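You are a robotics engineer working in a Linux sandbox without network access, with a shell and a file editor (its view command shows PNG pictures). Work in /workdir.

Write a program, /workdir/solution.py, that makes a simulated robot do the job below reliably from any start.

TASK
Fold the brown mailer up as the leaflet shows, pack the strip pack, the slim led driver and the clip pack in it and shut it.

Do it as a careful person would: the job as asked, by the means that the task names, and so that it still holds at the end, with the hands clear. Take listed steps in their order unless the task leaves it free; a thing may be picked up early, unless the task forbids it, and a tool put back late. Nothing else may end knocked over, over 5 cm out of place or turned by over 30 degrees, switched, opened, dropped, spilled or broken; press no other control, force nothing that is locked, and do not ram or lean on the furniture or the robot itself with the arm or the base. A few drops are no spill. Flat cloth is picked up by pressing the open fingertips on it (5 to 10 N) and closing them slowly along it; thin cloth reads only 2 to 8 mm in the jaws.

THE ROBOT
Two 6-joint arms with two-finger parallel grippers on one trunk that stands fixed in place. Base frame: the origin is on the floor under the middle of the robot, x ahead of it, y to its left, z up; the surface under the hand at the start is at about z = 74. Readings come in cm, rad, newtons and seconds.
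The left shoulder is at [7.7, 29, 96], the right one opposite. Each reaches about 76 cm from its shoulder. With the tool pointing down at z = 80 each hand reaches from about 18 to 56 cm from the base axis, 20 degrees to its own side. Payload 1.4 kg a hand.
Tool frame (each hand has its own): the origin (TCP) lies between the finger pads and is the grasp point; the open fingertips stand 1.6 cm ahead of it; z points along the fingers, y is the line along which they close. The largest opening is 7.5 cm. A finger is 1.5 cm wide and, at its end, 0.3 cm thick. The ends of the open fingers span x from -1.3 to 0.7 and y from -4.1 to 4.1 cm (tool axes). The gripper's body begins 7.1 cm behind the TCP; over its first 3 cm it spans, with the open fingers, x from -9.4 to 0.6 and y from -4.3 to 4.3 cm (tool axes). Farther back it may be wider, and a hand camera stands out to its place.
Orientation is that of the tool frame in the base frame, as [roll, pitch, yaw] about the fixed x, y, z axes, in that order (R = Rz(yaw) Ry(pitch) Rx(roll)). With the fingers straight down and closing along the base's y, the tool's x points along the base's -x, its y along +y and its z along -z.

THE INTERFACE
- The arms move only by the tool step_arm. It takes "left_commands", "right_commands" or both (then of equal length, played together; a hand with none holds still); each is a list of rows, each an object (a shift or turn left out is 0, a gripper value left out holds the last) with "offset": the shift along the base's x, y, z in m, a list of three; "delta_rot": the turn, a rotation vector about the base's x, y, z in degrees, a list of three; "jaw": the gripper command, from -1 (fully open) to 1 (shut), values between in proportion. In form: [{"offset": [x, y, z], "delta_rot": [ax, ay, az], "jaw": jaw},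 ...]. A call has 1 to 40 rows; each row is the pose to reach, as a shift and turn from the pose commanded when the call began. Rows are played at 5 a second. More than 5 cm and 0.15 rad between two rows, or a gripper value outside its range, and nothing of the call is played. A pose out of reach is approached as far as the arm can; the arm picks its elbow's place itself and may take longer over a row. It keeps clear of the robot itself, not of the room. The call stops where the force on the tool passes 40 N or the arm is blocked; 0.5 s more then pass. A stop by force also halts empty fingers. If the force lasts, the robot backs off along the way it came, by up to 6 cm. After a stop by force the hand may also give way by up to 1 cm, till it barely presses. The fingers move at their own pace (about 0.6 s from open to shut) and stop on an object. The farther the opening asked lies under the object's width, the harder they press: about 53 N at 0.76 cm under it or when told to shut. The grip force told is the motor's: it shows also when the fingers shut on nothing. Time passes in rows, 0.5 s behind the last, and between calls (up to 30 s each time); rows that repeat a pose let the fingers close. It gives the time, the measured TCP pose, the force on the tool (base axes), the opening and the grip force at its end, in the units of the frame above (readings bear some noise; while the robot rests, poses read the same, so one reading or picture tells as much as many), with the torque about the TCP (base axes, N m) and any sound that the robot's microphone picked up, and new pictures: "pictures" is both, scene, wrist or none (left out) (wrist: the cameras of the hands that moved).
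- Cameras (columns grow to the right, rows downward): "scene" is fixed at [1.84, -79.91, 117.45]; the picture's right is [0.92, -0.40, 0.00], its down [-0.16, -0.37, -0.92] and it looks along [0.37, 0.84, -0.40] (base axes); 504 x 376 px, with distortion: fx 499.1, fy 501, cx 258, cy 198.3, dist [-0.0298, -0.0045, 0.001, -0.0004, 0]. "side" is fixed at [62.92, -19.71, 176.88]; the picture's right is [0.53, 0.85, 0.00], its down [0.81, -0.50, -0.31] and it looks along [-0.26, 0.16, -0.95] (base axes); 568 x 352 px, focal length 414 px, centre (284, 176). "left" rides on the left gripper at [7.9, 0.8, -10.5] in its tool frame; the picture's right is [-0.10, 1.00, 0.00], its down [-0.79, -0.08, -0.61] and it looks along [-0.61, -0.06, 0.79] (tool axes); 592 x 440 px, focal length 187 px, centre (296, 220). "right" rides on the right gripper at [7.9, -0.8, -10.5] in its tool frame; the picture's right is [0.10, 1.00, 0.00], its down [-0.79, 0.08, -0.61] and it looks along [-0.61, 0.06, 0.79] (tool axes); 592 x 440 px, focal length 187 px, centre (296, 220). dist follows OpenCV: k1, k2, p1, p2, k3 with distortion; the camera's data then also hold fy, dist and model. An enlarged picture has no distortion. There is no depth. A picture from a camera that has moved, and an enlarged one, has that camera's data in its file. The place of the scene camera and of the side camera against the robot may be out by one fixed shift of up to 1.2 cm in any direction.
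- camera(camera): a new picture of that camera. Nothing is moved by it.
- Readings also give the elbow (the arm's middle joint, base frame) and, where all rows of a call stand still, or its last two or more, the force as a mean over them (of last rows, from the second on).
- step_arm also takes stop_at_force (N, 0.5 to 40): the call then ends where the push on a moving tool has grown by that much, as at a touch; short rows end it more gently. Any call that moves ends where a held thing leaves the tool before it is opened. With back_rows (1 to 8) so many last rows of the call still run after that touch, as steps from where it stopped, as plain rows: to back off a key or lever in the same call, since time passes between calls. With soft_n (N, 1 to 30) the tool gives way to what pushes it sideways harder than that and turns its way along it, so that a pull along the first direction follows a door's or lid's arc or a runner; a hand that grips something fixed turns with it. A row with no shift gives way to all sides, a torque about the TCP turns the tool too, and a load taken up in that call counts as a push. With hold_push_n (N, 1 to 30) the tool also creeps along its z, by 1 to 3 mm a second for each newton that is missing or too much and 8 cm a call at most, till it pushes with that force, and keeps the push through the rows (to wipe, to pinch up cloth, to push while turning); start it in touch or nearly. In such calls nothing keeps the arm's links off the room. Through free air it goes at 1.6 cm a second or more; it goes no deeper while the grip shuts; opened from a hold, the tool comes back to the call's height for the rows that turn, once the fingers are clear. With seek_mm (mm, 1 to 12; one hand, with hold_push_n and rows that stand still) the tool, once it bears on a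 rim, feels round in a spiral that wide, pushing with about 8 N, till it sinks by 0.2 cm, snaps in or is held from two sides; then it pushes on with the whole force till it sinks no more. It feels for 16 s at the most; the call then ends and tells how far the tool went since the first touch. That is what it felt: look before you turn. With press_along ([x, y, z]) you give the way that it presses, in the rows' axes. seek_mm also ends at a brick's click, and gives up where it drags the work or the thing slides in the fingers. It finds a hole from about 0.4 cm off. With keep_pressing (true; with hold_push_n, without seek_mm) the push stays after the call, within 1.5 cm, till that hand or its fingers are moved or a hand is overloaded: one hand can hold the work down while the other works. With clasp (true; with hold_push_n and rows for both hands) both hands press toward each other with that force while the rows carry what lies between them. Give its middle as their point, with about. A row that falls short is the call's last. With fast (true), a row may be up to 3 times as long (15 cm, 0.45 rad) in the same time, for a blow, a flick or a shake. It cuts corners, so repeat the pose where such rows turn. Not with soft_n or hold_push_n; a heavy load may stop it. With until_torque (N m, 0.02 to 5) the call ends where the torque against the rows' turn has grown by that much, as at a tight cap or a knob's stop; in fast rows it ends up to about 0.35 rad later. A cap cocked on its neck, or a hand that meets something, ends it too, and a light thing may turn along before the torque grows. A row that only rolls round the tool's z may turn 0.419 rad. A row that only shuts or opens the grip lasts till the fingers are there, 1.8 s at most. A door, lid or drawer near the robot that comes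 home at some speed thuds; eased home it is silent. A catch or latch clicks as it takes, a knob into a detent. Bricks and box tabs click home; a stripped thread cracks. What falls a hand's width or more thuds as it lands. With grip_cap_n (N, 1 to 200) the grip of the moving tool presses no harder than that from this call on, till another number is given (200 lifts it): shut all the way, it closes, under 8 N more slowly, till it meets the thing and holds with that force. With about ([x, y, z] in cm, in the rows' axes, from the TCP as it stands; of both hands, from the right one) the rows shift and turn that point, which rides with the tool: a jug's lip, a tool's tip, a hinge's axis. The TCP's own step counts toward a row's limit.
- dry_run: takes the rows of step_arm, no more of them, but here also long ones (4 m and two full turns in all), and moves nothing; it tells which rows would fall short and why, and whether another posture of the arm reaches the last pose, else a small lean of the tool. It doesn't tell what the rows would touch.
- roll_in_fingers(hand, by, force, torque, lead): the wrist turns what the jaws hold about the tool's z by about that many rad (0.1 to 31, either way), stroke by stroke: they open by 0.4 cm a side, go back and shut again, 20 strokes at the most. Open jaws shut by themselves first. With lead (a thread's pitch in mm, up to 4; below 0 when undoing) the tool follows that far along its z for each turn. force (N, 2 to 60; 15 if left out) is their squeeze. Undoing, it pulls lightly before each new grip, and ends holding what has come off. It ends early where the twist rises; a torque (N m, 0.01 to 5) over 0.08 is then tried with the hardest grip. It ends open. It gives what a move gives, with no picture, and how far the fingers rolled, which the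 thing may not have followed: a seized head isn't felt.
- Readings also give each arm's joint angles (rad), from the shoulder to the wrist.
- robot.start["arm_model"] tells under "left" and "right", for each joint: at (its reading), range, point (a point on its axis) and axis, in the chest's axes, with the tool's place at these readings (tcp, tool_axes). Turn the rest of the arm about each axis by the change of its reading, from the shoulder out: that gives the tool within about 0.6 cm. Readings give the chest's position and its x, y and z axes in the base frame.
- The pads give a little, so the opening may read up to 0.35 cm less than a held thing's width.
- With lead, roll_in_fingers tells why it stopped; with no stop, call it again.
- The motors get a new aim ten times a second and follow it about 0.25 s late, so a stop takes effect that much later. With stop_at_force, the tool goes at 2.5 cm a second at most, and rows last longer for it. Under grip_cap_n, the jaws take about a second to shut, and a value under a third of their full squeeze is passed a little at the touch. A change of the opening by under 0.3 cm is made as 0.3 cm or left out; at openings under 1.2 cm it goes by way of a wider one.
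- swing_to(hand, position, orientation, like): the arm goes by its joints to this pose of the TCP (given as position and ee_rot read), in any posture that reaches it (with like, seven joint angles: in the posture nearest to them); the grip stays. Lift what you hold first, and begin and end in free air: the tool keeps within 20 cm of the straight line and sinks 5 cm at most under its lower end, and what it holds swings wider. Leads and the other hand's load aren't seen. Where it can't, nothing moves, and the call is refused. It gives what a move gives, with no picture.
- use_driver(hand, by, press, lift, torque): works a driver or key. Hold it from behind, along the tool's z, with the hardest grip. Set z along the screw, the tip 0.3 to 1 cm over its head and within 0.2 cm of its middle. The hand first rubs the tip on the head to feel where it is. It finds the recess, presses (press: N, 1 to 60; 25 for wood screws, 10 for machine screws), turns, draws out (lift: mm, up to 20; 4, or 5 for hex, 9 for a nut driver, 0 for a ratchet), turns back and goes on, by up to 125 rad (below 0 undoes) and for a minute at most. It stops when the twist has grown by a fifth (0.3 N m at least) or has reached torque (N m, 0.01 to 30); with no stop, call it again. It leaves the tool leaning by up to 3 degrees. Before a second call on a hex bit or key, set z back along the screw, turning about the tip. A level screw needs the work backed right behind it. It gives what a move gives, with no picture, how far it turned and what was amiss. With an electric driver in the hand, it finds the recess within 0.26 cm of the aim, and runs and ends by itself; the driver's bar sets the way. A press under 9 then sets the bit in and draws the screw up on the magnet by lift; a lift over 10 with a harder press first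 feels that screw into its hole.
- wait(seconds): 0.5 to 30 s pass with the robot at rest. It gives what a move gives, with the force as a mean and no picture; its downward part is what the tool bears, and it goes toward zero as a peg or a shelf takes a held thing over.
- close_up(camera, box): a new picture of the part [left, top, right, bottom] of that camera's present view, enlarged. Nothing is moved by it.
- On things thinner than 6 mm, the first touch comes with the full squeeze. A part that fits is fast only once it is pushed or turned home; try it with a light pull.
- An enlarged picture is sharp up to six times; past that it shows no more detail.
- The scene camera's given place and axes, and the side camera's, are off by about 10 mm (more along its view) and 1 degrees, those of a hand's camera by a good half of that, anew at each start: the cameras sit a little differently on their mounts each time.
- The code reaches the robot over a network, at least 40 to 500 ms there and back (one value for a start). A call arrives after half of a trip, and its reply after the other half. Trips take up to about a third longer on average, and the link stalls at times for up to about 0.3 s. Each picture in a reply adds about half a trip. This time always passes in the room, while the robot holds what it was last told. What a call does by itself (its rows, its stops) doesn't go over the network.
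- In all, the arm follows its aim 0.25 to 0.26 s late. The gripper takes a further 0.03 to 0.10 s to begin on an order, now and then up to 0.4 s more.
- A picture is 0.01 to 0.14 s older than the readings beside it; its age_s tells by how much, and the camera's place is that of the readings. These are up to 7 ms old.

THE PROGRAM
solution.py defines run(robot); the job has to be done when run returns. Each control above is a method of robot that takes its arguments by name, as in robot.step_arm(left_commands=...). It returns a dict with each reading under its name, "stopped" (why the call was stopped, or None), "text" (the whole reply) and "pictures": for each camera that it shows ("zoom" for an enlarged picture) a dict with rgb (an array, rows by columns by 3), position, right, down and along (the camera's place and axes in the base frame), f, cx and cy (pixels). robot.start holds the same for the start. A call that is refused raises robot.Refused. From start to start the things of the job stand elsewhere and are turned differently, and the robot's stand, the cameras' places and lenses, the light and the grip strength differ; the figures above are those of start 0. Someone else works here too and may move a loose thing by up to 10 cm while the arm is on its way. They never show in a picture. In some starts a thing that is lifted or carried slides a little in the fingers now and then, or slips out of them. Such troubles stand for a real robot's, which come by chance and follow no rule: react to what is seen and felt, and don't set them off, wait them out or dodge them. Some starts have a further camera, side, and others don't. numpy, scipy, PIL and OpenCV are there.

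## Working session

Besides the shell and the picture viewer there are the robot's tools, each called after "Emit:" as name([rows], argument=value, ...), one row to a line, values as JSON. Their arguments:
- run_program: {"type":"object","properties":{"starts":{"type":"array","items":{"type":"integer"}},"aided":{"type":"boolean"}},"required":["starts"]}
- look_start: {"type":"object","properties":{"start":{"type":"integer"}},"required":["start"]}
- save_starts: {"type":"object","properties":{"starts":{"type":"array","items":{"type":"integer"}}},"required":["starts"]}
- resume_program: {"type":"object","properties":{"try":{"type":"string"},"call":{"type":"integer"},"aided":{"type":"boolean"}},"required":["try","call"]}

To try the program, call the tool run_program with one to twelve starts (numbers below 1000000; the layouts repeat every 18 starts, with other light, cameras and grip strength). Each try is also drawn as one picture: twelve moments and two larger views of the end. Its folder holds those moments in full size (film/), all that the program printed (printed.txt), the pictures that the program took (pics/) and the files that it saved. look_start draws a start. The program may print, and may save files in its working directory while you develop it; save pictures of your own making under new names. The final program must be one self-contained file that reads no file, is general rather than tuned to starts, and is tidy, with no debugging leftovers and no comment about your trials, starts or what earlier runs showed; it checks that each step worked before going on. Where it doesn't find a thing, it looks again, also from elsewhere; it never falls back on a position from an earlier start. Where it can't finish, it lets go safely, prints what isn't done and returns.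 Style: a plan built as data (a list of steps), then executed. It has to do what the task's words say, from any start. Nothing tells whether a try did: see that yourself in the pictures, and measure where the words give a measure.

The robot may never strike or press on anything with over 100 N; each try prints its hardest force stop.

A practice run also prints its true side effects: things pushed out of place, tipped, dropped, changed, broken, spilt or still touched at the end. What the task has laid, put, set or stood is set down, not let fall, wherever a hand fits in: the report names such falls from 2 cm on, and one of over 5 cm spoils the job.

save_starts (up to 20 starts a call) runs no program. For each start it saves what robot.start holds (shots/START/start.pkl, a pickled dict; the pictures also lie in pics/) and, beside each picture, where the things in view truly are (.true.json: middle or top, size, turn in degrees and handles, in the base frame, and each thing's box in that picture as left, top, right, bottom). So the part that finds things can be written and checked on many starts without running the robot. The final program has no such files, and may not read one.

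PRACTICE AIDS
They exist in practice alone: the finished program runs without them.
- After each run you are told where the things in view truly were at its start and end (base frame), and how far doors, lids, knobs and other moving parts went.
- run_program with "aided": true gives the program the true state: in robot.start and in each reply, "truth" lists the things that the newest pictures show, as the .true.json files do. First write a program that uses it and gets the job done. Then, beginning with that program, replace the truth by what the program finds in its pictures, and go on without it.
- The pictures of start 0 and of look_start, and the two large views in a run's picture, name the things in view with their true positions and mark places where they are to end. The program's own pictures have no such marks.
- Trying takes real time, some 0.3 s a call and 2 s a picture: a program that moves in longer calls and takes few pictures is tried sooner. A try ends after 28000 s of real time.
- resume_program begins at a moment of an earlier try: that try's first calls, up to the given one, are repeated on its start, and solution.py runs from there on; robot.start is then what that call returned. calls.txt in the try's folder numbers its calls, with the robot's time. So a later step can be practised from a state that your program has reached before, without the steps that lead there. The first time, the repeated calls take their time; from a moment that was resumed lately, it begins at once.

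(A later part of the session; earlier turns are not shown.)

```bash
cd /workdir && cat src/a_geometry.py src/b_mailer.py src/d_job.py src/d_setup.py
```

```text
"""Folds a roll-end mailer from its flat blank, packs three things in it and shuts it.

Lengths are in cm and angles in degrees, joint angles and rotation vectors in rad. A pose is a
4 x 4 matrix. The mailer's frame lies on the table under the middle of its floor, with u toward
the lid, v to the left and z up. Poses and forces of the hands are written in that frame as for
the left hand, and are mirrored for the right one.
"""
import re
from contextlib import suppress
from itertools import combinations_with_replacement, compress, islice, product

import cv2
import numpy as np
from scipy.optimize import least_squares
from scipy.spatial.transform import Rotation

TABLE = 74.0
TRUNK = np.array([14, 41, 86])  # the front upper corner of the slab that bears the arms
SIDE = {'left': 1, 'right': -1}
OTHER = {'left': 'right', 'right': 'left'}
U, V, UP = np.eye(3)


class Trouble(Exception):
    """A step did not work."""


# ---------------------------------------------------------------------------------- geometry

def sin(degrees):
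    return np.sin(np.radians(degrees))


def cos(degrees):
    return np.cos(np.radians(degrees))


def unit(vector):
    return np.asarray(vector, float) / np.linalg.norm(vector)


def rotation(vector):
    return cv2.Rodrigues(np.asarray(vector, float))[0]


def rotation_vector(matrix):
    return Rotation.from_matrix(matrix).as_rotvec()


def pose(position=(0, 0, 0), axes=np.eye(3)):
    result = np.eye(4)
    result[:3, :3], result[:3, 3] = axes, position
    return result


def inverse(frame):
    return pose(-frame[:3, :3].T @ frame[:3, 3], frame[:3, :3].T)


def apply(frame, points):
    return np.asarray(points, float) @ frame[:3, :3].T + frame[:3, 3]


def hinge(point, axis, degrees):
    turn = rotation(np.radians(degrees) * np.asarray(axis, float))
    return pose(point - turn @ point, turn)


def twist(six):
    return pose(six[:3], rotation(six[3:6]))


def flat(x, y, yaw, z=TABLE):
    return pose([x, y, z], rotation(np.radians(yaw) * UP))


def yaw_of(frame):
    return np.degrees(np.arctan2(frame[1, 0], frame[0, 0]))


def shifted(frame, shift):
    return pose(frame[:3, 3] + shift, frame[:3, :3])


def backed(frame, distance):
    """The pose that lies back along the fingers."""
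    return frame @ pose([0, 0, -distance])


def blend(first, last, share):
    turn = rotation(share * rotation_vector(last[:3, :3] @ first[:3, :3].T))
    return pose(first[:3, 3] + share * (last[:3, 3] - first[:3, 3]), turn @ first[:3, :3])


def mirrored(hand, frame):
    mirror = np.diag([1, SIDE[hand], 1, 1])
    return mirror @ frame @ mirror


def heading(azimuth):
    return np.array([cos(azimuth), sin(azimuth), 0])


def lean(azimuth, tilt):
    """The direction that is tilted from straight down toward an azimuth."""
    return sin(tilt) * heading(azimuth) - cos(tilt) * UP


FINGER_END = (0.08, 0, 1.6)
TCP = (0, 0, 0)
# The outer corners of a hand's camera, of its fingers' rail and of its wrist.
HULL = np.array([(x, sign * y, z) for sign in (-1, 1) for x, y, z in (
    (9.6, 2, -13.3), (9.6, 2, -10.6), (-9.4, 4.4, -6.4), (0.6, 4.4, -6.4), (-8, 4, -19), (-0.8, 4, -19))])


def hand_gap(frame, width, points):
    """The least distance between a hand that is opened so wide and the points."""
    points = apply(inverse(frame), points)
    points[:, 1] = np.abs(points[:, 1])
    blocks = [((-9.4, 0, -20), (0.6, 4.4, -6.4)), ((0, 0, -13.3), (9.6, 2, -10.6))]
    blocks += [((x, width / 2, back), (0.6, width / 2 + thick, front)) for x, thick, back, front in (
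        (-1.2, 0.4, 0.6, 1.6), (-2.7, 0.65, -1, 0.6), (-5.2, 1.8, -3.6, -1), (-9.4, 2.5, -6.4, -3.6))]
    return min(np.linalg.norm(points - np.clip(points, *block), axis=1).min(initial=9) for block in blocks)


def tool(point, along, camera_side, part=FINGER_END):
    """The tool pose that has the given part of the tool at the point."""
    z = unit(along)
    x = unit(camera_side - (camera_side @ z) * z)
    axes = np.stack([x, np.cross(z, x), z], 1)
    return pose(point - axes @ part, axes)


# -------------------------------------------------------------------------------------- arms

class Arm:
    """An arm's kinematics, with the errors that set its true poses apart from its readings."""

    LOW = np.array([-2.583, -1.535, 0.035, -1.535, 0.035, -2.059])
    HIGH = np.array([3.019, 2.059, 3.054, 1.535, 3.106, 2.059])
    SQUARE = np.array([0, 0, np.pi / 2, 0, np.pi / 2, 0])
    STIFFNESS = np.array([33000, 34000, 32000, 1500, 1400, 1050])  # N cm per rad
    # Spread of the errors: the arm's foot (6), its joints (6), its camera's mount (6).
    SPREAD = np.r_[1.5, 1, 0.6, [0.012] * 3, [0.015] * 3, [0.06] * 3, 0.6, 0.6, 0.9, [0.012] * 3]

    def __init__(self, hand, mount):
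        self.sign = sign = SIDE[hand]
        self.points = np.array([[x, 30 * sign, z] for x, z in (
            (6, 92), (8, 96), (8, 122.4), (32.5, 128.4), (39.9, 128.4), (43.43, 128.4))])
        self.axes = np.array([-sign * UP, V, V, V, sign * UP, -sign * U])
        self.stretched = tool([56.53, 30 * sign, 124], U, -UP, TCP)
        self.given_mount = mount
        self.set_errors(np.zeros(18))

    def set_errors(self, errors):
        self.errors = errors
        self.foot = pose(self.points[0]) @ twist(errors[:6]) @ pose(-self.points[0])
        self.mount = self.given_mount @ twist(errors[12:])

    def chain(self, joints):
        """The tool pose, and each joint's point and axis."""
        frame, points, axes = np.eye(4), [], []
        for point, axis, turn in zip(self.points, self.axes, joints - self.SQUARE):
            points.append(apply(frame, point))
            axes.append(frame[:3, :3] @ axis)
            frame = frame @ hinge(point, axis, np.degrees(turn))
        return frame @ self.stretched, np.array(points), np.array(axes)

    def joints(self, frame):
        """The joint angles for a tool pose, whatever their range."""
        x, z = frame[:3, 0], frame[:3, 2]
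        wrist = frame[:3, 3] - 16.63 * z - 4.4 * x - [6, 30 * self.sign, 96]
        azimuth = np.arctan2(wrist[1], wrist[0])
        out = heading(np.degrees(azimuth))
        yaw = np.arcsin(np.clip(z @ np.cross(UP, out), -1, 1))
        pitch = (np.arctan2(-z[2], z @ out) + 1.5) % (2 * np.pi) - 1.5
        reach, height = wrist @ out - 2 - 7.4 * np.cos(pitch), wrist[2] + 7.4 * np.sin(pitch)
        upper, fore, span = 26.4, np.hypot(24.5, 6), np.hypot(reach, height)
        if not 3 < span < upper + fore:
            raise Trouble('a place is out of reach')
        shoulder = np.arctan2(reach, height) - np.arccos(
            (upper ** 2 + span ** 2 - fore ** 2) / (2 * upper * span))
        elbow = np.pi + np.arctan2(6, 24.5) - np.arccos(
            (upper ** 2 + fore ** 2 - span ** 2) / (2 * upper * fore))
        unrolled = -np.sin(pitch) * out - np.cos(pitch) * UP
        roll = np.arctan2(np.cross(unrolled, x) @ z, unrolled @ x)
        return np.array([-self.sign * azimuth, shoulder, elbow, pitch - shoulder - elbow + np.pi / 2,
                         np.pi / 2 + self.sign * yaw, -self.sign * roll])

    def true_at(self, joints):
        return self.foot @ self.chain(joints + self.errors[6:12])[0]

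    def true(self, read):
        return self.true_at(self.joints(read))

    def joints_for(self, true):
        return self.joints(inverse(self.foot) @ true) - self.errors[6:12]

    def told(self, true):
        return self.chain(self.joints_for(true))[0]

    def margin(self, true):
        """How far a pose keeps the joints from their ends and the hand from the trunk; below 0 it is out of reach."""
        try:
            joints = self.joints_for(true)
        except Trouble:
            return -1.0
        off_trunk = np.linalg.norm(np.maximum(np.abs(apply(self.chain(joints)[0], HULL)) - TRUNK, 0), axis=1).min()
        return min(*(joints - self.LOW), *(self.HIGH - joints), (off_trunk - 1.5) / 10)

    def sprung(self, frame, force, part):
        """The aim at which the soft joints make a part of the tool exert a force at this pose."""
        joints = self.joints(frame)
        _, points, axes = self.chain(joints)
        torques = np.cross(axes, apply(frame, part) - points) @ force
        return self.chain(joints + torques / self.STIFFNESS)[0]

    def between(self, first, last, share):
        """A pose on the straight way; wide turns follow the joints so as to stay in their range."""
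        result = blend(first, last, share)
        if np.linalg.norm(rotation_vector(last[:3, :3] @ first[:3, :3].T)) > 0.5:
            joints = (1 - share) * self.joints(first) + share * self.joints(last)
            result[:3, :3] = self.chain(joints)[0][:3, :3]
        return result


# ------------------------------------------------------------------------------- the mailer

CARD = 0.27  # thickness
BASE_U, BASE_V = 5.9, 9.84  # creases around the floor
EAR_V, WING_V = 9.49, 8.7
LID_U, TUCK_U = 12.66, 24.15
TOP_V, INNER_V = 16.53, 17.21


def cut_blank():
    """For each panel: its parent, a point and the axis of its crease, and its outline when flat."""
    def symmetric(half):
        return half + [(u, -v) for u, v in half[::-1]]

    ear = [(6.3, EAR_V), (6.3, 14.7), (6.65, 15.05), (10.9, 15.05), (12.25, 12.6), (12.45, EAR_V)]
    panels = {
        'base': (None, BASE_U * U, V, symmetric([(BASE_U, BASE_V), (-BASE_U, BASE_V)])),
        'front': ('base', -BASE_U * U, V, symmetric(
            [(-11.6, 0.01), (-11.73, 0.5), (-12.1, 0.9), (-12.65, 1.05), (-12.65, 9.6), (-BASE_U, 9.6)])),
        'back': ('base', BASE_U * U, -V, symmetric([(12.7, 9.6), (BASE_U, 9.6)])),
        'lid': ('back', LID_U * U, -V, symmetric([(24.2, 8.8), (LID_U, 8.8)])),
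        'tuck': ('lid', TUCK_U * U, -V, symmetric(
            [(30.3, 6.1), (30.13, 6.95), (29.65, 7.65), (28.95, 8.13), (28.1, 8.3), (TUCK_U, 8.3)])),
    }
    for hand, sign in SIDE.items():
        for name, parent, crease, outline in (
                ('front ear', 'front', EAR_V, [(-u, v) for u, v in ear]),
                ('back ear', 'back', EAR_V, ear),
                ('wing', 'lid', WING_V, [(13.05, WING_V), (13.15, 9.7), (13.55, 10.7), (14.2, 11.65),
                                         (15.15, 12.65), (16.4, 13.6), (17.9, 14.55), (21.55, 14.55),
                                         (23.55, WING_V)]),
                ('outer', 'base', BASE_V, [(6.08, BASE_V), (6.08, 16.62), (-6.08, 16.62), (-6.08, BASE_V)]),
                ('top', hand + ' outer', TOP_V, [(5.68, TOP_V), (5.66, INNER_V), (-5.66, INNER_V), (-5.68, TOP_V)]),
                ('inner', hand + ' top', INNER_V, [(5.66, INNER_V), (5.33, 23.83), (-5.33, 23.83), (-5.66, INNER_V)])):
            panels[f'{hand} {name}'] = (parent, sign * crease * V, sign * U, [(u, sign * v) for u, v in outline])
    return {name: (*rest, np.array(outline)) for name, (*rest, outline) in panels.items()}


PANELS = cut_blank()


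def panel(name, angles):
    """The pose of a panel's middle plane. The angle 'base' tips the floor up about the back crease."""
    if name is None:
        return pose(CARD / 2 * UP)
    parent, point, axis, _ = PANELS[name]
    return panel(parent, angles) @ hinge(point, axis, angles.get(name, 0))


def crease_force(angle, length, lever):
    """The force that bends a crease further."""
    return 0.047 * length * (0.42 * angle + 27) / lever


# ------------------------------------------------------------------------- moving the hands

OPEN = 7.5


class Job:
    """The robot's two hands, and what is known of the mailer and the things to pack."""

    def __init__(self, robot):
        self.robot, self.reading = robot, robot.start
        self.aims = {hand: self.read(hand) for hand in SIDE}
        self.arms = {hand: Arm(hand, inverse(self.read(hand)) @ View(robot.start['pictures'][hand]).pose)
                     for hand in SIDE}
        self.place = flat(35, 0, 0)
        self.angles = dict.fromkeys(PANELS, 0.0)
        self.things, self.packed = {}, set()
        self.first_hand = 'left'
        self.heard = ''

    def call(self, control, **arguments):
        reply = getattr(self.robot, control)(**arguments)
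        if 'left_position' in reply:
            self.reading = reply
        self.heard += ' '.join(re.findall('heard: (.*)', reply['text']))
        return reply

    def read(self, hand):
        axes = Rotation.from_euler('xyz', self.reading[hand + '_ee_rot']).as_matrix()
        return pose(self.reading[hand + '_position'], axes)

    def width(self, hand):
        return self.reading[hand + '_width']

    def to_room(self, hand, frame):
        return self.place @ mirrored(hand, frame)

    def from_room(self, hand, frame):
        return mirrored(hand, inverse(self.place) @ frame)

    def true(self, hand):
        return self.arms[hand].true(self.read(hand))

    def at(self, hand):
        return self.from_room(hand, self.true(hand))

    def aim(self, hand):
        return self.from_room(hand, self.arms[hand].true(self.aims[hand]))

    def margin(self, hand, poses):
        return min(self.arms[hand].margin(self.to_room(hand, frame)) for frame in poses)

    def pushing(self, hand, frame, force, part=FINGER_END):
        """The aim that makes a part of the tool exert a force when the tool is at this pose."""
        mirror = np.array([1, SIDE[hand], 1])
        force = self.place[:3, :3] @ (mirror * force)
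        return self.from_room(hand, self.arms[hand].sprung(self.to_room(hand, frame), force, mirror * part))

    def command(self, hand, frame):
        aim = self.aims[hand]
        return {'offset': ((frame[:3, 3] - aim[:3, 3]) / 100).tolist(),
                'delta_rot': np.degrees(rotation_vector(frame[:3, :3] @ aim[:3, :3].T)).tolist()}

    def play(self, rows, widths, **options):
        """Plays rows of poses as the robot reads them. Tells whether it stopped at a touch."""
        hitches = 0
        while any(rows.values()):
            commands = {}
            for hand, way in rows.items():
                commands[hand + '_commands'] = [self.command(hand, frame) for frame in way[:40]]
                for row, width in zip(commands[hand + '_commands'], widths.get(hand, [])):
                    row['jaw'] = float(np.clip(1 - 2 * width / OPEN, -1, 1))
            reply = self.call('step_arm', **commands, **options)
            stopped = reply['stopped'] or ''
            short = re.search(r'out of reach.*?row (\d+) \((.*?short by ([\d.]+) cm and ([\d.]+) rad)', reply['text'])
            hitches += bool(stopped or short)
            if 'now the measured one' in stopped:
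                count = len(next(iter(rows.values())))
                rows = {hand: rows.get(hand, [self.aims[hand]] * count) for hand in SIDE}
            self.aims.update({hand: self.read(hand) if stopped or short else way[:40][-1]
                              for hand, way in rows.items()})
            if not stopped and not short:
                done = 40
            elif 'as much as was asked' in stopped:
                return True
            elif 'left the tool' in stopped and hitches < 20:
                done = int(re.search(r'row (\d+)', stopped).group(1)) - 1
            elif not stopped and float(short.group(3)) < 2.5 and float(short.group(4)) < 0.12 and hitches < 8:
                done = int(short.group(1))
            else:
                raise Trouble(stopped or short.group(2))
            bridge, _ = self.lay_out({hand: way[done:done + 1] for hand, way in rows.items()}, 4)
            widths = {hand: [*np.repeat(way[done:done + 1], len(bridge[hand])), *way[done + 1:]]
                      for hand, way in widths.items()}
            rows = {hand: bridge[hand] + way[done + 1:] for hand, way in rows.items()}
        return False

    def lay_out(self, ways, step):
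        """Rows from the present aims through the ways' poses, and the row at which each is reached."""
        rows, last, marks = {hand: [] for hand in ways}, dict(self.aims), []
        for goals in zip(*ways.values()):
            count = 1
            for hand, goal in zip(ways, goals):
                axes = [self.arms[hand].between(last[hand], goal, share)[:3, :3] for share in np.linspace(0, 1, 7)]
                turn = 6 * max(np.linalg.norm(rotation_vector(b @ a.T)) for a, b in zip(axes, axes[1:]))
                distance = np.linalg.norm(goal[:3, 3] - last[hand][:3, 3])
                count = max(count, int(np.ceil(max(distance / step, turn / 0.12) - 1e-6)))
            for hand, goal in zip(ways, goals):
                rows[hand] += [self.arms[hand].between(last[hand], goal, (k + 1) / count) for k in range(count)]
                last[hand] = goal
            marks.append(len(rows[hand]) - 1)
        return rows, marks

    def reaches(self, hand, way):
        """Whether the robot would follow a way of true poses in the room."""
        rows = self.lay_out({hand: [self.arms[hand].told(frame) for frame in way]}, 4)[0][hand]
        commands = [self.command(hand, frame) for frame in rows[::-1 - len(rows) // 40][::-1]]
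        return 'fall short' not in self.call('dry_run', **{hand + '_commands': commands})['text']

    def travel(self, ways, widths=None, step=2.5, hold=0, **options):
        """Leads hands through true poses in the room; a width is one for all poses or one for each."""
        ways = {hand: [self.arms[hand].told(frame) for frame in np.reshape(way, (-1, 4, 4))]
                for hand, way in ways.items()}
        rows, marks = self.lay_out(ways, step)
        rows = {hand: way + way[-1:] * hold for hand, way in rows.items()}
        widths = {hand: np.interp(np.arange(len(rows[hand])), marks, np.broadcast_to(width, len(marks)))
                  for hand, width in (widths or {}).items() if width is not None}
        return self.play(rows, widths, **options)

    def move_both(self, ways, widths=None, **options):
        return self.travel({hand: self.to_room(hand, np.array(way)) for hand, way in ways.items()},
                           widths, **options)

    def move(self, hand, way, width=None, **options):
        return self.move_both({hand: way}, {hand: width}, **options)

    def grip(self, hand, frame, low=0.1, high=0.8):
        """Shuts the fingers at a pose, anew if they stop short of a firm grip. Tells whether they hold card."""
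        self.move(hand, frame, 0, step=1, hold=2)
        for _ in range(3):
            if self.reading[hand + '_grasp_force'] < 25:
                self.move(hand, frame, self.width(hand) + 0.35, hold=1)
                self.move(hand, frame, 0, hold=2)
        return low < self.width(hand) < high

    def let_go(self, hand, width=3, back=7):
        here = self.at(hand)
        self.move(hand, here, width, hold=2)
        self.move(hand, backed(here, back), step=3)

    def settle(self, hand, frame):
        """Aims beyond a pose by what the hand lags behind; the aim's height is the pose's."""
        here, aim = self.at(hand), self.aim(hand)
        position = aim[:3, 3] + frame[:3, 3] - here[:3, 3]
        position[2] = frame[2, 3]
        self.move(hand, pose(position, frame[:3, :3] @ here[:3, :3].T @ aim[:3, :3]), step=0.6, hold=1)

    def look(self, doubts=None, shift=1.0):
        """Measures the mailer's place, doubtful by shift, and the angles named: name -> (guesses, doubt)."""
        views = [self.view(hand) for hand in SIDE]
        self.place, self.angles = fit_mailer(views, self.place, self.angles, doubts or {}, shift)

    def view(self, hand):
        picture = self.call('camera', camera=hand)['pictures'][hand]
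        view, arm = View(picture), self.arms[hand]
        view.pose = self.true(hand) @ arm.mount
        view.mark_gripper(self.true(hand), self.width(hand))
        return view


# ---------------------------------------------------------- finding the blank, calibrating

# From the middle of the blank: ahead, outward, up; azimuth and tilt of the fingers; roll.
CALIBRATION_POSES = ((0, 14, 16, 0, 10, 0), (6, 12, 9, -50, 35, 60), (-2, 17, 7, -80, 40, -50),
                     (8, 14, 14, -20, 25, -60), (2, 13, 8, -10, 5, 60), (10, 17, 11, -60, 45, 10),
                     (0, 10, 6, -40, 20, -10))


def look_for_blank(job):
    for x, y in ((34, 14), (42, 22), (30, 26)):
        job.travel({hand: mirrored(hand, tool([x, y, TABLE + 22], -UP, -U)) for hand in SIDE},
                   dict.fromkeys(SIDE, OPEN), step=4, hold=1)
        job.place, score = find_blank([job.view(hand) for hand in SIDE])
        if score > 0.45:
            return
    raise Trouble('the blank was not found')


def solve_errors(job, cameras, fingertips):
    """Fits both arms' errors and the blank's place to the camera poses and fingertips that were seen."""
    start = job.place

    def misses(state):
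        job.place = start @ flat(*state[36:], 0)
        for arm, errors in zip(job.arms.values(), state[:36].reshape(2, 18)):
            arm.set_errors(errors)
        views = []
        for arm, joints, camera, weight in cameras:
            error = inverse(job.place @ camera) @ arm.true_at(joints) @ arm.mount
            views.append(weight @ np.r_[error[:3, 3], rotation_vector(error[:3, :3])])
        return views

    def costs(state):
        terms = [miss / (1 + miss @ miss / 40) ** 0.25 for miss in misses(state)]
        for arm, width, rays in fingertips:
            tips = apply(inverse(arm.mount), np.add(FINGER_CORNER, width / 2 * V) * [[1, -1, 1], [1, 1, 1]])
            terms.append((tips[:, :2] / tips[:, 2:] - rays).ravel() / 0.0015)
        return np.concatenate(terms + [state / np.r_[Arm.SPREAD, Arm.SPREAD, 10, 10, 30]])

    first = np.concatenate([arm.errors for arm in job.arms.values()] + [np.zeros(3)])
    return np.linalg.norm(np.reshape(misses(least_squares(costs, first, max_nfev=8).x), (-1, 6)), axis=1)


def calibrate(job):
    """Views of the flat blank from many postures tell where hands and cameras truly are."""
    for _ in range(3):
        look_for_blank(job)
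        middle = flat(np.clip(job.place[0, 3], 33, 40), job.place[1, 3] / 2, 0)
        cameras, fingertips = [], []
        for u, v, z, azimuth, tilt, roll in CALIBRATION_POSES:
            axes = hinge(np.zeros(3), heading(azimuth - 90), tilt) @ flat(0, 0, roll, 0) @ tool(UP, -UP, -U)
            job.travel({hand: middle @ mirrored(hand, pose([u, v, z], axes[:3, :3])) for hand in SIDE}, step=4, hold=2)
            for hand, arm in job.arms.items():
                view = job.view(hand)
                fit = Fit([view], job.place, job.angles, dict.fromkeys(PANELS, 0.01), 0.001, (1.5, 0.07))
                if fit.matches > 100 and fit.support > 0.6:
                    doubt = np.linalg.inv(fit.information[-6:, -6:]) + np.diag(np.repeat([0.05, 0.003], 3) ** 2)
                    cameras.append((arm, arm.joints(job.read(hand)), inverse(job.place) @ fit.cameras[0],
                                    np.linalg.cholesky(np.linalg.inv(doubt)).T))
                tips = find_fingertips(view, job.true(hand), job.width(hand))
                if tips is not None:
                    fingertips.append((arm, job.width(hand), (tips - view.centre) / view.focus))
            misses = solve_errors(job, cameras, fingertips)
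        if np.sum(misses < 8) >= 12:
            return
    raise Trouble('the views of the blank did not agree')
```

```bash
cd /workdir && cat src/e_poses.py src/h_shut.py src/i_plan.py
```

```text
# ----------------------------------------------------------------------- poses of the hands

LOOKOUT = tool([-7, 15, 21], lean(-62, 38), -U)
ASIDE = shifted(LOOKOUT, 8 * V)


def finger(which, width):
    """The end of one finger, on the side of the tool's y that is given by the sign."""
    return np.array([0.08, which * width / 2, 1.6])


def ear_panel(wall, wall_angle, ear_angle):
    return panel(f'left {wall} ear', {wall: wall_angle, f'left {wall} ear': ear_angle})


def holder(height):
    """Shut fingers that hold the flat blank down."""
    return tool([8, 3, height], lean(-50, 18), V)


def on_ear(ear, reach, tilt=12, skew=0, width=4):
    """The lower of two open fingers at the back ear of the flat blank."""
    point = apply(ear_panel('back', 0, ear), [9.3, EAR_V + reach, -CARD / 2])
    return tool(point, lean(-90 - skew, tilt), heading(180 - skew), finger(1, width))


def low_grip(wall, ear, slant=22):
    """A grip on a back ear that is possible while its wall is low."""
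    return ear_panel('back', wall, ear) @ tool([9, EAR_V + 2.1, 0], heading(-90 - slant), -U)


def high_grip(wall, ear):
    """A grip on a back ear that is possible once its wall is steep."""
    return ear_panel('back', wall, ear) @ tool([9.6, EAR_V + 2.1, 0], heading(-136), U)


def clamp(wall=90):
    """A grip on the front wall over its top edge."""
    return panel('front', {'front': wall}) @ tool([-10.1, 6, 0], heading(-33), V, TCP)


def scoop(wall, u, height, width):
    """The clamp's attitude, with its lower fingertip at a given place."""
    axes = clamp(wall)[:3, :3]
    return pose([u, 5.2, height] - axes @ finger(-np.sign(axes[2, 1]), width), axes)


# By the ear's angle: azimuth and tilt of the fingers, azimuth of the camera, height on the wall.
EAR_SWEEP = {'back': {-30: (-90, 38, 200, 2.4), 20: (-90, 38, 215, 2.2), 60: (-88, 36, 242, 1.6),
                      100: (-65, 33, 250, 1.4), 135: (-54, 35, 258, 1.4), 165: (-41, 41, 258, 1.4)},
             'front': {-30: (-70, 34, 240, 2.2), 20: (-70, 34, 240, 2.0), 60: (-80, 32, 250, 1.6),
                       100: (-86, 27, 255, 1.4), 135: (-92, 27, 255, 1.4), 165: (-100, 25, 255, 1.4)}}


def ear_sweep(wall, wall_angle, ear):
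    """Shut fingers behind an ear, and the way they push it."""
    table = EAR_SWEEP[wall]
    azimuth, tilt, camera, height = (np.interp(ear, list(table), column) for column in zip(*table.values()))
    frame = ear_panel(wall, wall_angle, ear)
    point = apply(frame, [(BASE_U + height) * (1 if wall == 'back' else -1), EAR_V + 4.5, -0.35])
    return tool(point, lean(azimuth, tilt), heading(camera)), frame[:3, 2]


def behind_lid(wall):
    """Shut fingers behind the upper corner of the lid, which stands in line with the back wall."""
    return tool(apply(panel('lid', {'back': wall}), [23.2, 7.2, -0.14]), lean(-82, 62), -U, (0.7, 0, 1.6))


BOTH_EARS = tool([0.45, EAR_V, 1.2], lean(0, 35), -U)


def astride(height):
    """The fingers on either side of a side wall."""
    return tool([-1, 9.5, height], lean(0, 26), -U)


def side_tool(point, tilt, part):
    """The fingers close along v and are tilted inward."""
    return tool(point, cos(26) * lean(-90, tilt) + sin(26) * U, -U, part)


def roller(outer, fold, tilt, width):
    """One finger on the inner wall, which is folded so far from the outer one; and the way it pushes."""
    frame = panel('left inner', {'left outer': outer, 'left top': fold / 2, 'left inner': fold / 2})
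    return side_tool(apply(frame, [-1.5, INNER_V + 4, -0.2]), tilt, (0.3, -width / 2 - 0.05, 1.6)), frame[:3, 2]


def roller_span(fold):
    """The tilt and width that put the roller's other finger on the upright outer wall."""
    tilt = min(50, 90 - fold / 2)
    inner = apply(roller(90, fold, tilt, 0)[0], (0.3, -0.05, 1.6))
    return tilt, min(7.4, (10.05 - inner[1]) / cos(tilt))


def squeezer(tilt, width, height):
    """The outer finger low on the outer wall."""
    return side_tool([-1.5, 10.02, height], tilt, (0.3, width / 2, 1.6))


def lid_grip(back):
    """A grip on the upright lid and its flat wing."""
    return tool(apply(panel('lid', {'back': back}), [LID_U + 8, 6.7, 0]), lean(-90, 52), UP)


def wing_roller(back, wing, gap):
    """One finger on the wing, the other a gap behind the lid: pose, width and the way it pushes."""
    angles = {'back': back, 'left wing': wing}
    frame = panel('left wing', angles)
    point = apply(frame, [LID_U + 6.3, WING_V + 4.5, -CARD / 2 - 0.22 * max(0, cos(wing))])
    rear = apply(panel('lid', angles), [LID_U + 6.3, 0, -CARD / 2])[0] + gap
    width = max(0, rear - point[0])
    return tool(point + width / 2 * U, lean(-94, 52), UP), width, frame[:3, 2]


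def tuck_sweep(back, tuck):
    """Shut fingers behind the tuck flap of the upright lid, and the way they push it."""
    frame = panel('tuck', {'back': back, 'tuck': tuck})
    part = (np.interp(tuck, [60, 120], [0.65, 0.1]), 0, 1.6)
    return tool(apply(frame, [TUCK_U + 4.6, 0, -CARD / 2]), lean(-75, 45), -U, part), frame[:3, 2]


def cross_tool(point, tilt, slant, part):
    """The fingers close along u; they are tilted toward the lid and slanted inward."""
    return tool(point, cos(slant) * lean(0, tilt) - sin(slant) * V, V, part)


def nudger(u, height):
    """Shut fingers in the box, tilted so as to pass between the front wall and the lid."""
    return cross_tool([u, 0, height], np.interp(u, [-1.1, 1, 2.3, 4.4], [9, 15, 20, 26]), 15, FINGER_END)


PEEK = cross_tool([0, -4, 10], 12, 0, FINGER_END)


def lid_cup(lid, tuck, tilt, slack):
    """One finger on the tuck flap, the other on the lid or some slack off it: pose and width."""
    angles = {'back': 90, 'lid': lid, 'tuck': tuck}
    point, top = apply(panel('tuck', angles), [TUCK_U + 4, -3, -CARD / 2]), panel('lid', angles)
    width = (apply(top, [LID_U, 0, -CARD / 2]) - point) @ top[:3, 2] / (lean(0, tilt + 90) @ top[:3, 2]) + slack
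    return cross_tool(point, tilt, np.interp(lid, [0, 40], [45, 22]), finger(-1, width)), width


def lid_press(lid, tilt, width):
    """The rear finger on the lid."""
    point = apply(panel('lid', {'back': 90, 'lid': lid}), [LID_U + 7.5, -3, -CARD / 2])
    return cross_tool(point, tilt, 22, finger(1, width))


def backstop(gap):
    """Shut fingers behind the back wall."""
    return tool([6.04 + gap, 1.5, 4], lean(-90, 62), -U, (0.65, 0, 1.6))


# -------------------------------------------------------------------------- shutting the lid

def hold_lid(job, hand):
    for _ in range(3):
        centre_box(job)
        grip = lid_grip(job.angles['back'])
        job.move(hand, [shifted(backed(grip, 10), [-8, 3, 2]), backed(grip, 10)], 5, step=3)
        job.move(hand, grip, step=1.5)
        if job.grip(hand, grip):
            return
        job.let_go(hand, 5, 10)
    raise Trouble('the lid could not be gripped')


def fold_tuck(job, hand):
    def sweep(tuck):
        return tuck_sweep(job.angles['back'], tuck)[0]

    def push(tuck, force):
        frame, way = tuck_sweep(job.angles['back'], tuck)
        return job.pushing(hand, frame, force * way)

    for _ in range(3):
        start = sweep(-20)
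        job.move(hand, [shifted(start, [-2, 12, 3]), shifted(start, [0, 6, 3]), start], 0, step=3)
        job.move(hand, [push(0, 5), push(15, 10), push(25, 13)], step=0.7, hold=2)
        job.move(hand, [push(45, 11), push(65, 9), push(85, 7), push(100, 5), push(112, 4)], step=0.8, hold=1)
        job.move(hand, [sweep(100), sweep(75), sweep(45), shifted(sweep(40), [-2, 9, 5])], step=1.5)
        job.move(hand, LOOKOUT, step=4)
        job.look({'back': (job.angles['back'], 2), 'tuck': (55, 25)})
        if job.angles['tuck'] > 40:
            return
    raise Trouble('the tuck flap did not fold')


def fold_wing(job, hand):
    """Rolls a wing right over onto the lid, and ends with both squeezed together."""
    def push(wing, gap):
        frame, width, way = wing_roller(job.angles['back'], wing, gap)
        force = 0.7 * crease_force(wing, 10.5, 4.5) * way
        return job.pushing(hand, frame, force * [wing <= 90, 1, 1]), width

    start = wing_roller(job.angles['back'], -18, 0.5)[0]
    job.move(hand, [shifted(start, [-2, 7, 5]), shifted(start, [0, 4, 2]), start], 0, step=3)
    for stages in ([(0, 0.6), (20, 0.6), (45, 0.6), (60, 0.6), (75, 0.6), (90, 0.6)],
                   [(105, 0.4), (120, 0.2), (135, 0.1), (150, 0), (168, 0)]):
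        job.move(hand, *zip(*(push(*stage) for stage in stages)), step=0.8, hold=1)
    require(job.grip(hand, wing_roller(job.angles['back'], 170, 0)[0], 0.35, 1.3), f'the {hand} wing did not fold')


def leave_wing(job, hand):
    way, widths, _ = zip(*(wing_roller(job.angles['back'], wing, gap) for wing, gap in (
        (165, 0.2), (150, 0.2), (125, 0.4), (100, 0.6), (70, 0.8))))
    job.move(hand, [*way, shifted(way[-1], [0, 5, 3])], [*widths, widths[-1]], step=1.5)
    job.angles[hand + ' wing'] = 97


def fold_wings(job, hand):
    """The hand begins while the other holds the lid; then its own grip holds the lid in turn."""
    fold_wing(job, hand)
    job.let_go(OTHER[hand], 4, 9)
    fold_wing(job, OTHER[hand])
    leave_wing(job, hand)
    leave_wing(job, OTHER[hand])
    job.move_both(dict.fromkeys(SIDE, LOOKOUT), step=4)
    job.look({'back': (90, 2), 'lid': (0, 3), 'tuck': (job.angles['tuck'], 5),
              'left wing': (97, 10), 'right wing': (97, 10)})


def shut_lid(job, hand):
    """The fingers cup lid and tuck flap and lead the flap in, while the other hand backs the box."""
    helper = OTHER[hand]
    job.move(helper, [shifted(backed(backstop(1.5), 9), [-6, 3, 8]), shifted(backed(backstop(1.5), 9), 2 * UP),
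                      backstop(1.5), backstop(0.1)], 0)
    start, width = lid_cup(0, 40, 0, 2)
    job.move(hand, [shifted(start, [-3, 8, 1]), shifted(start, [-1, 3, 1]), start], width, step=3)
    job.move(hand, *zip(*(lid_cup(*stage) for stage in (
        (2, 58, 0, 2), (15, 64, 0, 1.6), (28, 76, 0, 1.2), (40, 88, 2, 0.5)))), step=0.8, hold=1)
    lag = {hand: np.zeros(3), helper: np.zeros(3)}
    for stage in ((45, 99, 9, 0), (50, 108, 17, 0), (54, 115, 23, 0), (60, 115, 27, 0), (66, 114, 30, 0)):
        cup, width = lid_cup(*stage)
        goals = {hand: cup, helper: backstop(0)}
        job.move_both({name: shifted(goals[name], lag[name]) for name in SIDE}, {hand: width}, step=0.6, hold=1)
        for name in SIDE:
            lag[name] += 0.8 * (apply(goals[name], FINGER_END) - apply(job.at(name), FINGER_END))
            lag[name] = np.clip(lag[name], -0.6, 0.6)
    stages = ((70, 22, 5), (76, 8, 6.2), (83, 0, 7.4), (90, 0, 7.4), (96, 0, 7.4))
    job.move(hand, [shifted(lid_press(*stage), [-0.3, 0, -0.2]) for stage in stages],
             [stage[2] for stage in stages], step=0.5, hold=15)
    job.move(hand, shifted(lid_press(90, 0, 7.4), 6 * UP), step=1)
    job.move(helper, [backstop(1.5), shifted(backed(backstop(1.5), 9), 4 * UP)])
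    job.move_both(dict.fromkeys(SIDE, LOOKOUT), step=4)
    job.angles['tuck'] = 90
    job.look({'lid': ((91, 80, 68, 55, 40, 20, 0), 4)})
    require(job.angles['lid'] > 78, 'the lid did not stay shut')


# --------------------------------------------------------------------------------- the plan

def withdraw(job):
    job.move_both(dict.fromkeys(SIDE, shifted(LOOKOUT, [0, 5, 3])), dict.fromkeys(SIDE, OPEN), step=4)


PLAN = [
    ('find the blank', calibrate),
    ('find the things', find_things),
    *[(f'set the {name} aside', set_aside, name) for name in THINGS],
    ('raise the back wall', raise_back_wall),
    ('crease the back wall', crease_back_wall),
    ('raise the front wall', raise_front_wall),
    ('centre the mailer', centre_mailer),
    ('fold the right ears', fold_ears, 'right'),
    ('change hands', change_hands, 'right'),
    ('fold the left ears', fold_ears, 'left'),
    ('hold both walls', hold_both_walls, 'left'),
    ('lock the right side', lock_side, 'right'),
    ('hold the right side', hold_locked_side, 'right'),
    ('lock the left side', lock_side, 'left'),
    ('let go of the box', let_go_of_box, 'right'),
    *[(f'pack the {name}', pack, name) for name in BERTHS],
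    ('hold the lid', hold_lid, 'left'),
    ('fold the tuck flap', fold_tuck, 'right'),
    ('fold the wings', fold_wings, 'right'),
    ('shut the lid', shut_lid, 'right'),
    ('withdraw', withdraw),
]


def let_go_safely(job, hand):
    """Lowers a thing that the hand carries till it touches, then opens the hand and draws it back."""
    if job.width(hand) > 2 and job.reading[hand + '_grasp_force'] > 5:
        here = job.true(hand)
        job.travel({hand: shifted(here, (TABLE + 2 - here[2, 3]) * UP)}, stop_at_force=12)
    job.travel({hand: job.true(hand)}, {hand: min(OPEN, job.width(hand) + 2.5)}, hold=3, grip_cap_n=200)
    job.travel({hand: backed(job.true(hand), 8)}, stop_at_force=20)


def run(robot):
    job = Job(robot)
    for number, (_, step, *arguments) in enumerate(PLAN):
        try:
            step(job, *arguments)
        except (Trouble, robot.Refused) as trouble:
            print(f'Stopped, because {trouble}. Not done:', ', '.join(title for title, *_ in PLAN[number:]))
            for hand in SIDE:
                with suppress(Trouble, robot.Refused):
                    let_go_safely(job, hand)
            return
```

```bash
cd /workdir && cat src/f_fold.py
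```

```text
# ----------------------------------------------------------------------- folding the walls

MIDDLE, WORK = flat(38, 0, 0), flat(40, 0, 0)  # where the back wall is raised, and where the box is made


def require(condition, trouble):
    if not condition:
        raise Trouble(trouble)


def carried(job, hand, goal, frame, share=1.0):
    """Where a pose gets to when the mailer is moved that share of the way to a goal in the room."""
    return job.from_room(hand, blend(job.place, goal, share) @ mirrored(hand, frame))


def raising(job, hand):
    """The way of a hand that raises the back wall by its ear, and brings the mailer to the middle."""
    return [carried(job, hand, MIDDLE, low_grip(wall, 42), share) for wall, share in (
        (15, 0), (25, 0.15), (35, 0.4), (45, 0.65), (58, 0.9), (73, 1))]


def first_grip(job):
    """The hand that reaches its back ear best, the skew with which it pries and the slant of its grip."""
    def merit(choice):
        hand, skew, slant = choice
        poses = [on_ear(0, 6.3), on_ear(28, 7.5), on_ear(22, 9, 45, skew, 3), on_ear(5, 6.8, 45, skew, 3),
                 low_grip(0, 45, slant)]
        margin = min(job.margin(hand, poses + raising(job, hand) * (slant == 22)), job.margin(OTHER[hand], [holder(0)]))
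        begun = job.angles[hand + ' back ear'] > 10
        return (True, begun, slant, -abs(skew), margin) if margin > 0.11 else (False, False, 0, 0, margin)

    best = max(((hand, skew, slant) for hand in SIDE for skew in (0, 12, 24, 33) for slant in (22, 10, 0)), key=merit)
    require(merit(best)[-1] > 0, 'no hand reaches a back ear')
    return best


def pry_ear(job, hand, force):
    """Lifts a flat ear by pushing a fingertip against its cut edge and raising it. Tells whether it met the edge."""
    def on_edge(ear, push, reach=5.56):
        axes = ear_panel('back', 0, ear)[:3, :3]
        return job.pushing(hand, shifted(on_ear(ear, reach), felt), axes @ [0, -push, min(2, ear / 8)], tip)

    tip, felt = finger(1, 4), np.zeros(3)
    job.move(hand, [shifted(on_ear(0, 6.7), height * UP) for height in (3, 0.8, -0.35)], 4, step=1, hold=1)
    felt[2] = apply(job.at(hand), tip)[2] - 0.08
    job.move(hand, [on_edge(0, 0, 6.7), on_edge(0, 0, 4.9), on_edge(0, force, 5.2)], step=0.4, hold=1)
    felt[1] = apply(job.at(hand), tip)[1] - EAR_V - 5.56
    if felt[1] > -1.4:
        job.move(hand, [on_edge(ear, force) for ear in range(5, 51, 5)], step=0.4, hold=1)
    job.move(hand, [on_edge(35, 0), on_edge(28, 0, 7.5)], step=0.8)
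    return felt[1] > -1.4


def scoop_ear(job, hand, skew, slant):
    """Slips the lower finger under a lifted ear, and grips the ear."""
    stages = ((15, 7.5, 5.5), (5, 6.8, 5.5), (6, 4.8, 5.5), (25, 4.6, 4.5), (43, 4.4, 3), (43, 2.4, 3))
    job.move(hand, [on_ear(angle, reach, 45, skew, width) for angle, reach, width in stages],
             [width for *_, width in stages], step=1)
    job.move(hand, low_grip(0, 45, slant), 1.2)
    if job.grip(hand, low_grip(0, 45, slant)):
        return True
    job.let_go(hand, 3)
    return False


def take_back_ear(job):
    """One hand holds the blank down, the other gets a back ear between its fingers. Gives that hand and its slant."""
    def look(shift):
        before = job.place
        job.look({ear: ((2, 18, 34), 5)}, shift)
        return np.linalg.norm((job.place - before)[:3, 3]) < 2.5

    for force in (8, 9, 7, 10, 9, 11, 8, 12, 9, 10):
        hand, skew, slant = first_grip(job)
        helper, ear, ready = OTHER[hand], hand + ' back ear', on_ear(22, 9, 45, skew, 3)
        job.move_both({hand: ready, helper: holder(10)}, {hand: 3, helper: 0}, step=4)
        if not look(2):
            continue
        job.move(helper, [holder(1.5), holder(0.6), holder(-0.7)], step=1.2)
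        lifted = job.angles[ear] > 10
        if not lifted:
            met_edge = pry_ear(job, hand, force)
            job.move(hand, ready, 3)
            lifted = look(1) and (job.angles[ear] > 10 or not met_edge)
        taken = lifted and scoop_ear(job, hand, skew, slant)
        job.move(helper, shifted(job.at(helper), 11 * UP))
        if taken:
            return hand, slant
    raise Trouble('the back ear could not be lifted')


def draw_blank_near(job, hand, slant):
    """Draws the blank to where the hand can take its ear with the slant that it needs."""
    goal = flat(min(37, job.place[0, 3]), 3 * SIDE[hand], 14 * SIDE[hand])
    job.move(hand, [carried(job, hand, goal, low_grip(4, 45, slant), share) for share in (0, 0.5, 1)], step=1.5)
    job.place = goal
    job.move(hand, low_grip(0, 33, slant), step=1)
    job.let_go(hand, 2.5)
    job.look({hand + ' back ear': (30, 8)}, shift=2)


def raise_back_wall(job):
    """One hand raises the wall by its ear, then both take the ears from above."""
    hand, slant = take_back_ear(job)
    for _ in range(2):
        if slant < 22:
            draw_blank_near(job, hand, slant)
            hand, slant = take_back_ear(job)
    require(slant == 22, 'the blank could not be drawn near')
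    helper = OTHER[hand]
    job.travel({helper: MIDDLE @ mirrored(helper, tool([-2, 22, 16], lean(-50, 18), V))}, {helper: 3}, step=4)
    job.move(hand, raising(job, hand), step=1.3, hold=1)
    job.place = MIDDLE
    job.move(helper, backed(high_grip(70, 0), 8), step=4)
    for _ in range(3):
        job.look({'back': (71, 5), 'base': (0, 2), hand + ' back ear': (40, 5)}, shift=1.5)
        wall = job.angles['back'] - job.angles['base']
        job.move(helper, [backed(high_grip(wall, 0), 4), high_grip(wall, 0)], 3, step=1.5)
        if job.grip(helper, high_grip(wall, 0)):
            break
        job.let_go(helper)
    require(job.width(helper) < 1, 'the raised back wall could not be taken over')
    job.move(hand, low_grip(wall, 35), 3, hold=3)
    job.move(hand, backed(low_grip(wall, 30), 7), step=2)
    job.move(helper, high_grip(92, 0), step=1, hold=1)
    for _ in range(3):
        job.move(hand, backed(shifted(high_grip(90, 0), -U), 8), 4.5, step=2)
        job.look({'back': (89, 4), 'base': (1, 2), hand + ' back ear': (32, 6)})
        job.move(hand, shifted(high_grip(90, 0), -2.6 * sin(job.angles[hand + ' back ear']) * U), step=2)
        if job.grip(hand, high_grip(90, 0)):
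            return
        job.let_go(hand, 4)
    raise Trouble('the second back ear could not be taken')


def crease_back_wall(job):
    """Bends the wall far over, so that it will stand upright by itself."""
    def bend(stages, **options):
        job.move_both({hand: [job.pushing(hand, high_grip(wall, ear), force * panel('back', {'back': wall})[:3, 2], TCP)
                              for wall, ear, force in stages] for hand in SIDE}, step=1, **options)

    goal = flat(46.5, 0, 0)
    job.move_both({hand: carried(job, hand, goal, high_grip(92, 0)) for hand in SIDE}, step=1.5, hold=1)
    job.place = goal
    job.look({'back': (90, 4), 'base': (1, 2), 'left back ear': (0, 4), 'right back ear': (0, 4)})
    bend([(110, -15, 4), (130, -40, 5), (150, -62, 7), (164, -80, 11)], hold=12)
    bend([(150, -62, 3), (130, -40, 2), (110, -15, 1), (92, 0, 0), (90, 12, 0)], hold=1)
    require(all(0.1 < job.width(hand) < 0.8 for hand in SIDE), 'a back ear slipped out')


def raise_front_wall(job):
    """The right hand tips the blank back, the left one takes the front wall from below."""
    goal = flat(44.5, -1.5, -8)
    job.move_both({hand: carried(job, hand, goal, high_grip(88, 4)) for hand in SIDE}, step=1.5, hold=1)
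    job.place = goal
    job.let_go('left', 3, 4.5)
    job.move('right', [high_grip(75, 2), high_grip(63, 0)], step=1, hold=1)
    job.move('left', tool([-2, 20, 17], lean(-80, 30), -U), 5, step=4)
    for _ in range(3):
        job.move('left', shifted(scoop(56, -13, 8, 5), 3 * V), 5, step=4)
        job.look({'base': (10, 5), 'back': (74, 5), 'front': (job.angles['front'], 8), 'left back ear': (-4, 6)})
        job.move('left', [scoop(56, -13.8, 4, 5), scoop(55, -13.4, 0.8, 5), scoop(50, -10, 0.7, 5)], step=1.2)
        job.move('left', [scoop(50, -9.6, 2.5, 5), scoop(50, -9.6, 2.5, 2.5), scoop(50, -8.4, 2.9, 0.3)],
                 [5, 2.5, 0.9], step=0.4)
        if job.grip('left', scoop(50, -8.4, 2.9, 0.3)):
            break
        job.let_go('left', 5)
    require(job.width('left') < 0.8, 'the front wall could not be taken')
    job.move('right', high_grip(63, 0), 3, hold=2)
    job.move('right', [backed(high_grip(63, 0), 5), shifted(backed(high_grip(63, 0), 5), [-3, 3, 6])], step=2)
    job.move('left', [shifted(clamp(wall), UP) for wall in (60, 75, 94)], step=1.2, hold=1)
    require(0.1 < job.width('left') < 0.8, 'the front wall slipped out')
    job.move('left', shifted(clamp(94), -2 * UP), step=0.25, stop_at_force=7)
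    job.move('right', LOOKOUT, 0, step=4)
    job.look({'base': (0, 1), 'front': (90, 4), 'back': (78, 8), 'right back ear': (-4, 6)}, shift=1.5)


def drag(job, hand):
    start = job.aim(hand)
    end = carried(job, hand, WORK, start)
    job.move(hand, [shifted(start, 0.4 * UP), shifted(end, 0.4 * UP), end], step=1.5, hold=1)
    job.place = WORK


def centre_mailer(job):
    """The hand on the front wall brings the mailer to where both hands can work on it."""
    drag(job, 'left')
    job.look({'base': (0, 1), 'front': (90, 3), 'back': (job.angles['back'], 3)}, shift=1.5)
    upright = clamp()
    upright[2, 3] = job.at('left')[2, 3] - 0.2
    job.settle('left', upright)
    job.look({'base': (0, 1), 'front': (90, 2), 'back': (job.angles['back'], 2)})


def fold_ear(job, hand, wall):
    """Sweeps an ear far round, so that it springs back to square."""
    def sweep(ear):
        return ear_sweep(wall, job.angles[wall], ear)[0]

    def push(ear):
        frame, way = ear_sweep(wall, job.angles[wall], ear)
        return job.pushing(hand, frame, max(0, 0.8 + 0.024 * ear) * way)

    first = min(job.angles[f'{hand} {wall} ear'], 40)
    start = sweep(first - 18)
    job.move(hand, [shifted(start, [0, 7, 6]), shifted(start, [0, 3, 0.5])], 0, step=3)
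    job.move(hand, [start] + [push(ear) for ear in (*np.arange(first, 100, 15), *np.linspace(110, 165, 5))],
             step=1.2, hold=2)
    job.move(hand, [sweep(ear) for ear in (140, 115, 90, 65)] + [shifted(sweep(65), [0, 3, 6])], step=2)


def fold_ears(job, hand):
    todo = ['back', 'front']
    for _ in range(3):
        for wall in todo:
            fold_ear(job, hand, wall)
        job.move(hand, LOOKOUT, step=4)
        job.look({'back': (job.angles['back'], 8), 'front': (90, 2),
                  f'{hand} back ear': (88, 30), f'{hand} front ear': (88, 30)})
        todo = [wall for wall in ('back', 'front') if job.angles[f'{hand} {wall} ear'] < 70]
        if not todo:
            return
    raise Trouble(f'a {hand} ear did not fold')


def change_hands(job, hand):
    """A hand takes the front wall over from the other."""
    for _ in range(3):
        job.move(hand, backed(clamp(), 7), 4, step=3)
        job.move(hand, clamp(), step=1.5)
        if job.grip(hand, clamp()):
            break
        job.let_go(hand, 4)
    require(job.width(hand) < 0.8, 'the front wall could not be taken over')
    job.let_go(OTHER[hand])
    job.settle(hand, shifted(clamp(), -0.3 * UP))
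    job.move(OTHER[hand], LOOKOUT, 0, step=4)
    job.look({'front': (90, 2), 'back': (job.angles['back'], 3)})


def hold_both_walls(job, hand):
    """Sets the back wall upright; then one grip on the overlapping ears holds both walls."""
    aim = 87
    for _ in range(4):
        if job.angles['back'] > 85:
            break
        start = behind_lid(job.angles['back'] - 8)
        job.move(hand, [shifted(backed(start, 7), [-5, 2, 1]), backed(start, 5), start], 0, step=3)
        job.move(hand, [behind_lid(80), behind_lid(aim)], step=1.2, hold=1)
        job.move(hand, [behind_lid(83), behind_lid(81), backed(behind_lid(81), 7)], step=2)
        job.move(hand, LOOKOUT, step=4)
        job.look({'back': (87, 4), 'front': (90, 2)})
        aim += min(88 - job.angles['back'], 6)
    for _ in range(3):
        job.move(hand, [shifted(BOTH_EARS, [-3, 7, 9]), shifted(BOTH_EARS, 7 * UP)], 3.5, step=3)
        job.move(hand, BOTH_EARS, step=1.5, hold=1)
        if job.grip(hand, BOTH_EARS):
            job.let_go(OTHER[hand])
            return
        job.let_go(hand, 3.5)
    raise Trouble('the ears could not be gripped')


def raise_side(job, hand):
    """The holding hand lifts the mailer a little, so that the fingers get under the flat side."""
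    def under(v, height):
        return side_tool([-2.5, v, height], np.interp(v, [22, 26], [50, 36]), FINGER_END)

    helper = OTHER[hand]
    held = job.aim(helper)
    job.move_both({helper: shifted(held, 2.5 * UP), hand: under(27, 6)}, {hand: 0}, step=3)
    job.move(hand, [under(26, 0.9), under(22, 0.9)], step=1.3)
    job.move_both({helper: held, hand: roller(18, 0, 50, 0)[0]}, step=1)
    job.move(hand, [rolling(job, hand, outer, 0, 50, 0, 1.2 + outer / 60) for outer in (30, 45)], step=1.5)


def rolling(job, hand, outer, fold, tilt, width, force):
    frame, way = roller(outer, fold, tilt, width)
    return job.pushing(hand, frame, force * way, (0.3, -width / 2, 1.6))


def roll_side(job, hand):
    """Stands the outer wall up, and rolls the inner one over the ears and down."""
    job.move(hand, [rolling(job, hand, outer, 0, 50, 0, 1.2 + outer / 60) for outer in (60, 75, 90)], 0,
             step=1.5, hold=1)
    stages = [(20, 50, 2, 3.5), (40, 50, 4.4, 4)]
    stages += [(fold, roller_span(fold)[0], roller_span(fold)[1] + 0.4, 3) for fold in (60, 75, 90)]
    job.move(hand, [rolling(job, hand, 90, *stage) for stage in stages], [stage[2] for stage in stages],
             step=1, hold=1)
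    folds = (105, 120, 135)
    job.move(hand, [roller(90, fold, *roller_span(fold))[0] for fold in folds],
             [roller_span(fold)[1] for fold in folds], step=0.6, hold=2)
    job.move(hand, [squeezer(15, 4.6, 1.6), squeezer(8, 4.2, 1)], [4.6, 4.2], step=0.5)
    job.move(hand, [squeezer(2 * (width - 1), width, 1) for width in (3, 2, 0.9)], [3, 2, 0.9], step=0.3)


def seat_side(job, hand):
    """Squeezes the inner wall against the outer one and presses its tabs into their slots."""
    for v in (9.15, 9, 9.3, 9.1, 8.9):
        on_top = tool([-0.5, v, 7.7], lean(0, 20), -U)
        require(job.grip(hand, squeezer(0, 0.9, 1), 0.6, 1.3), f'the {hand} inner wall did not roll down')
        job.move(hand, squeezer(0, 0.9, 1), 3)
        job.move(hand, astride(9), step=3)
        job.move(hand, shifted(on_top, UP), 0, hold=2)
        job.look()
        job.move(hand, on_top, step=1)
        job.settle(hand, on_top)
        job.move(hand, shifted(job.aim(hand), -1.9 * UP), step=0.4, hold=2)
        bears = job.at(hand)[2, 3] - job.aim(hand)[2, 3] > 0.35
        job.move(hand, shifted(on_top, 1.5 * UP))
        if bears and job.heard.count('click') >= 2:
            return
        job.move(hand, astride(9), 3, hold=1)
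        job.move(hand, [astride(3), squeezer(0, 0.9, 1)], step=1.5)
    raise Trouble(f'the {hand} tabs did not click home')


def lock_side(job, hand):
    job.move(hand, LOOKOUT, 0, step=4)
    job.angles['front'] = 88
    job.look({'back': (job.angles['back'], 2)})
    raise_side(job, hand)
    job.angles.update({hand + ' top': 10, hand + ' inner': 9})
    job.look({hand + ' outer': (36, 5)})
    job.heard = ''
    roll_side(job, hand)
    job.angles.update({hand + ' outer': 90, hand + ' top': 90, hand + ' inner': 90})
    seat_side(job, hand)


def grip_side(job, hand):
    job.move(hand, astride(9), 3, hold=1)
    job.move(hand, astride(3))
    return job.grip(hand, astride(3), 0.6, 1.3)


def hold_locked_side(job, hand):
    require(grip_side(job, hand), 'the locked side could not be gripped')
    job.let_go(OTHER[hand])


def centre_box(job, lookout=LOOKOUT):
    """Looks at the box from both sides, and draws it back to the middle if it has been shifted."""
    for _ in range(4):
        job.travel({hand: WORK @ mirrored(hand, lookout) for hand in SIDE}, step=4)
        job.look({'back': (90, 2), 'front': (90, 2)})
        if np.linalg.norm((job.place - WORK)[:3, 3]) < 2.2 and abs(yaw_of(job.place)) < 6:
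            return
        hand = max(SIDE, key=lambda hand: job.margin(hand, [astride(3), astride(9)]))
        if grip_side(job, hand):
            drag(job, hand)
        job.let_go(hand, 3, 8)
    raise Trouble('the box could not be brought to the middle')


def let_go_of_box(job, hand):
    job.let_go(hand, 3, 8)
    centre_box(job)
```

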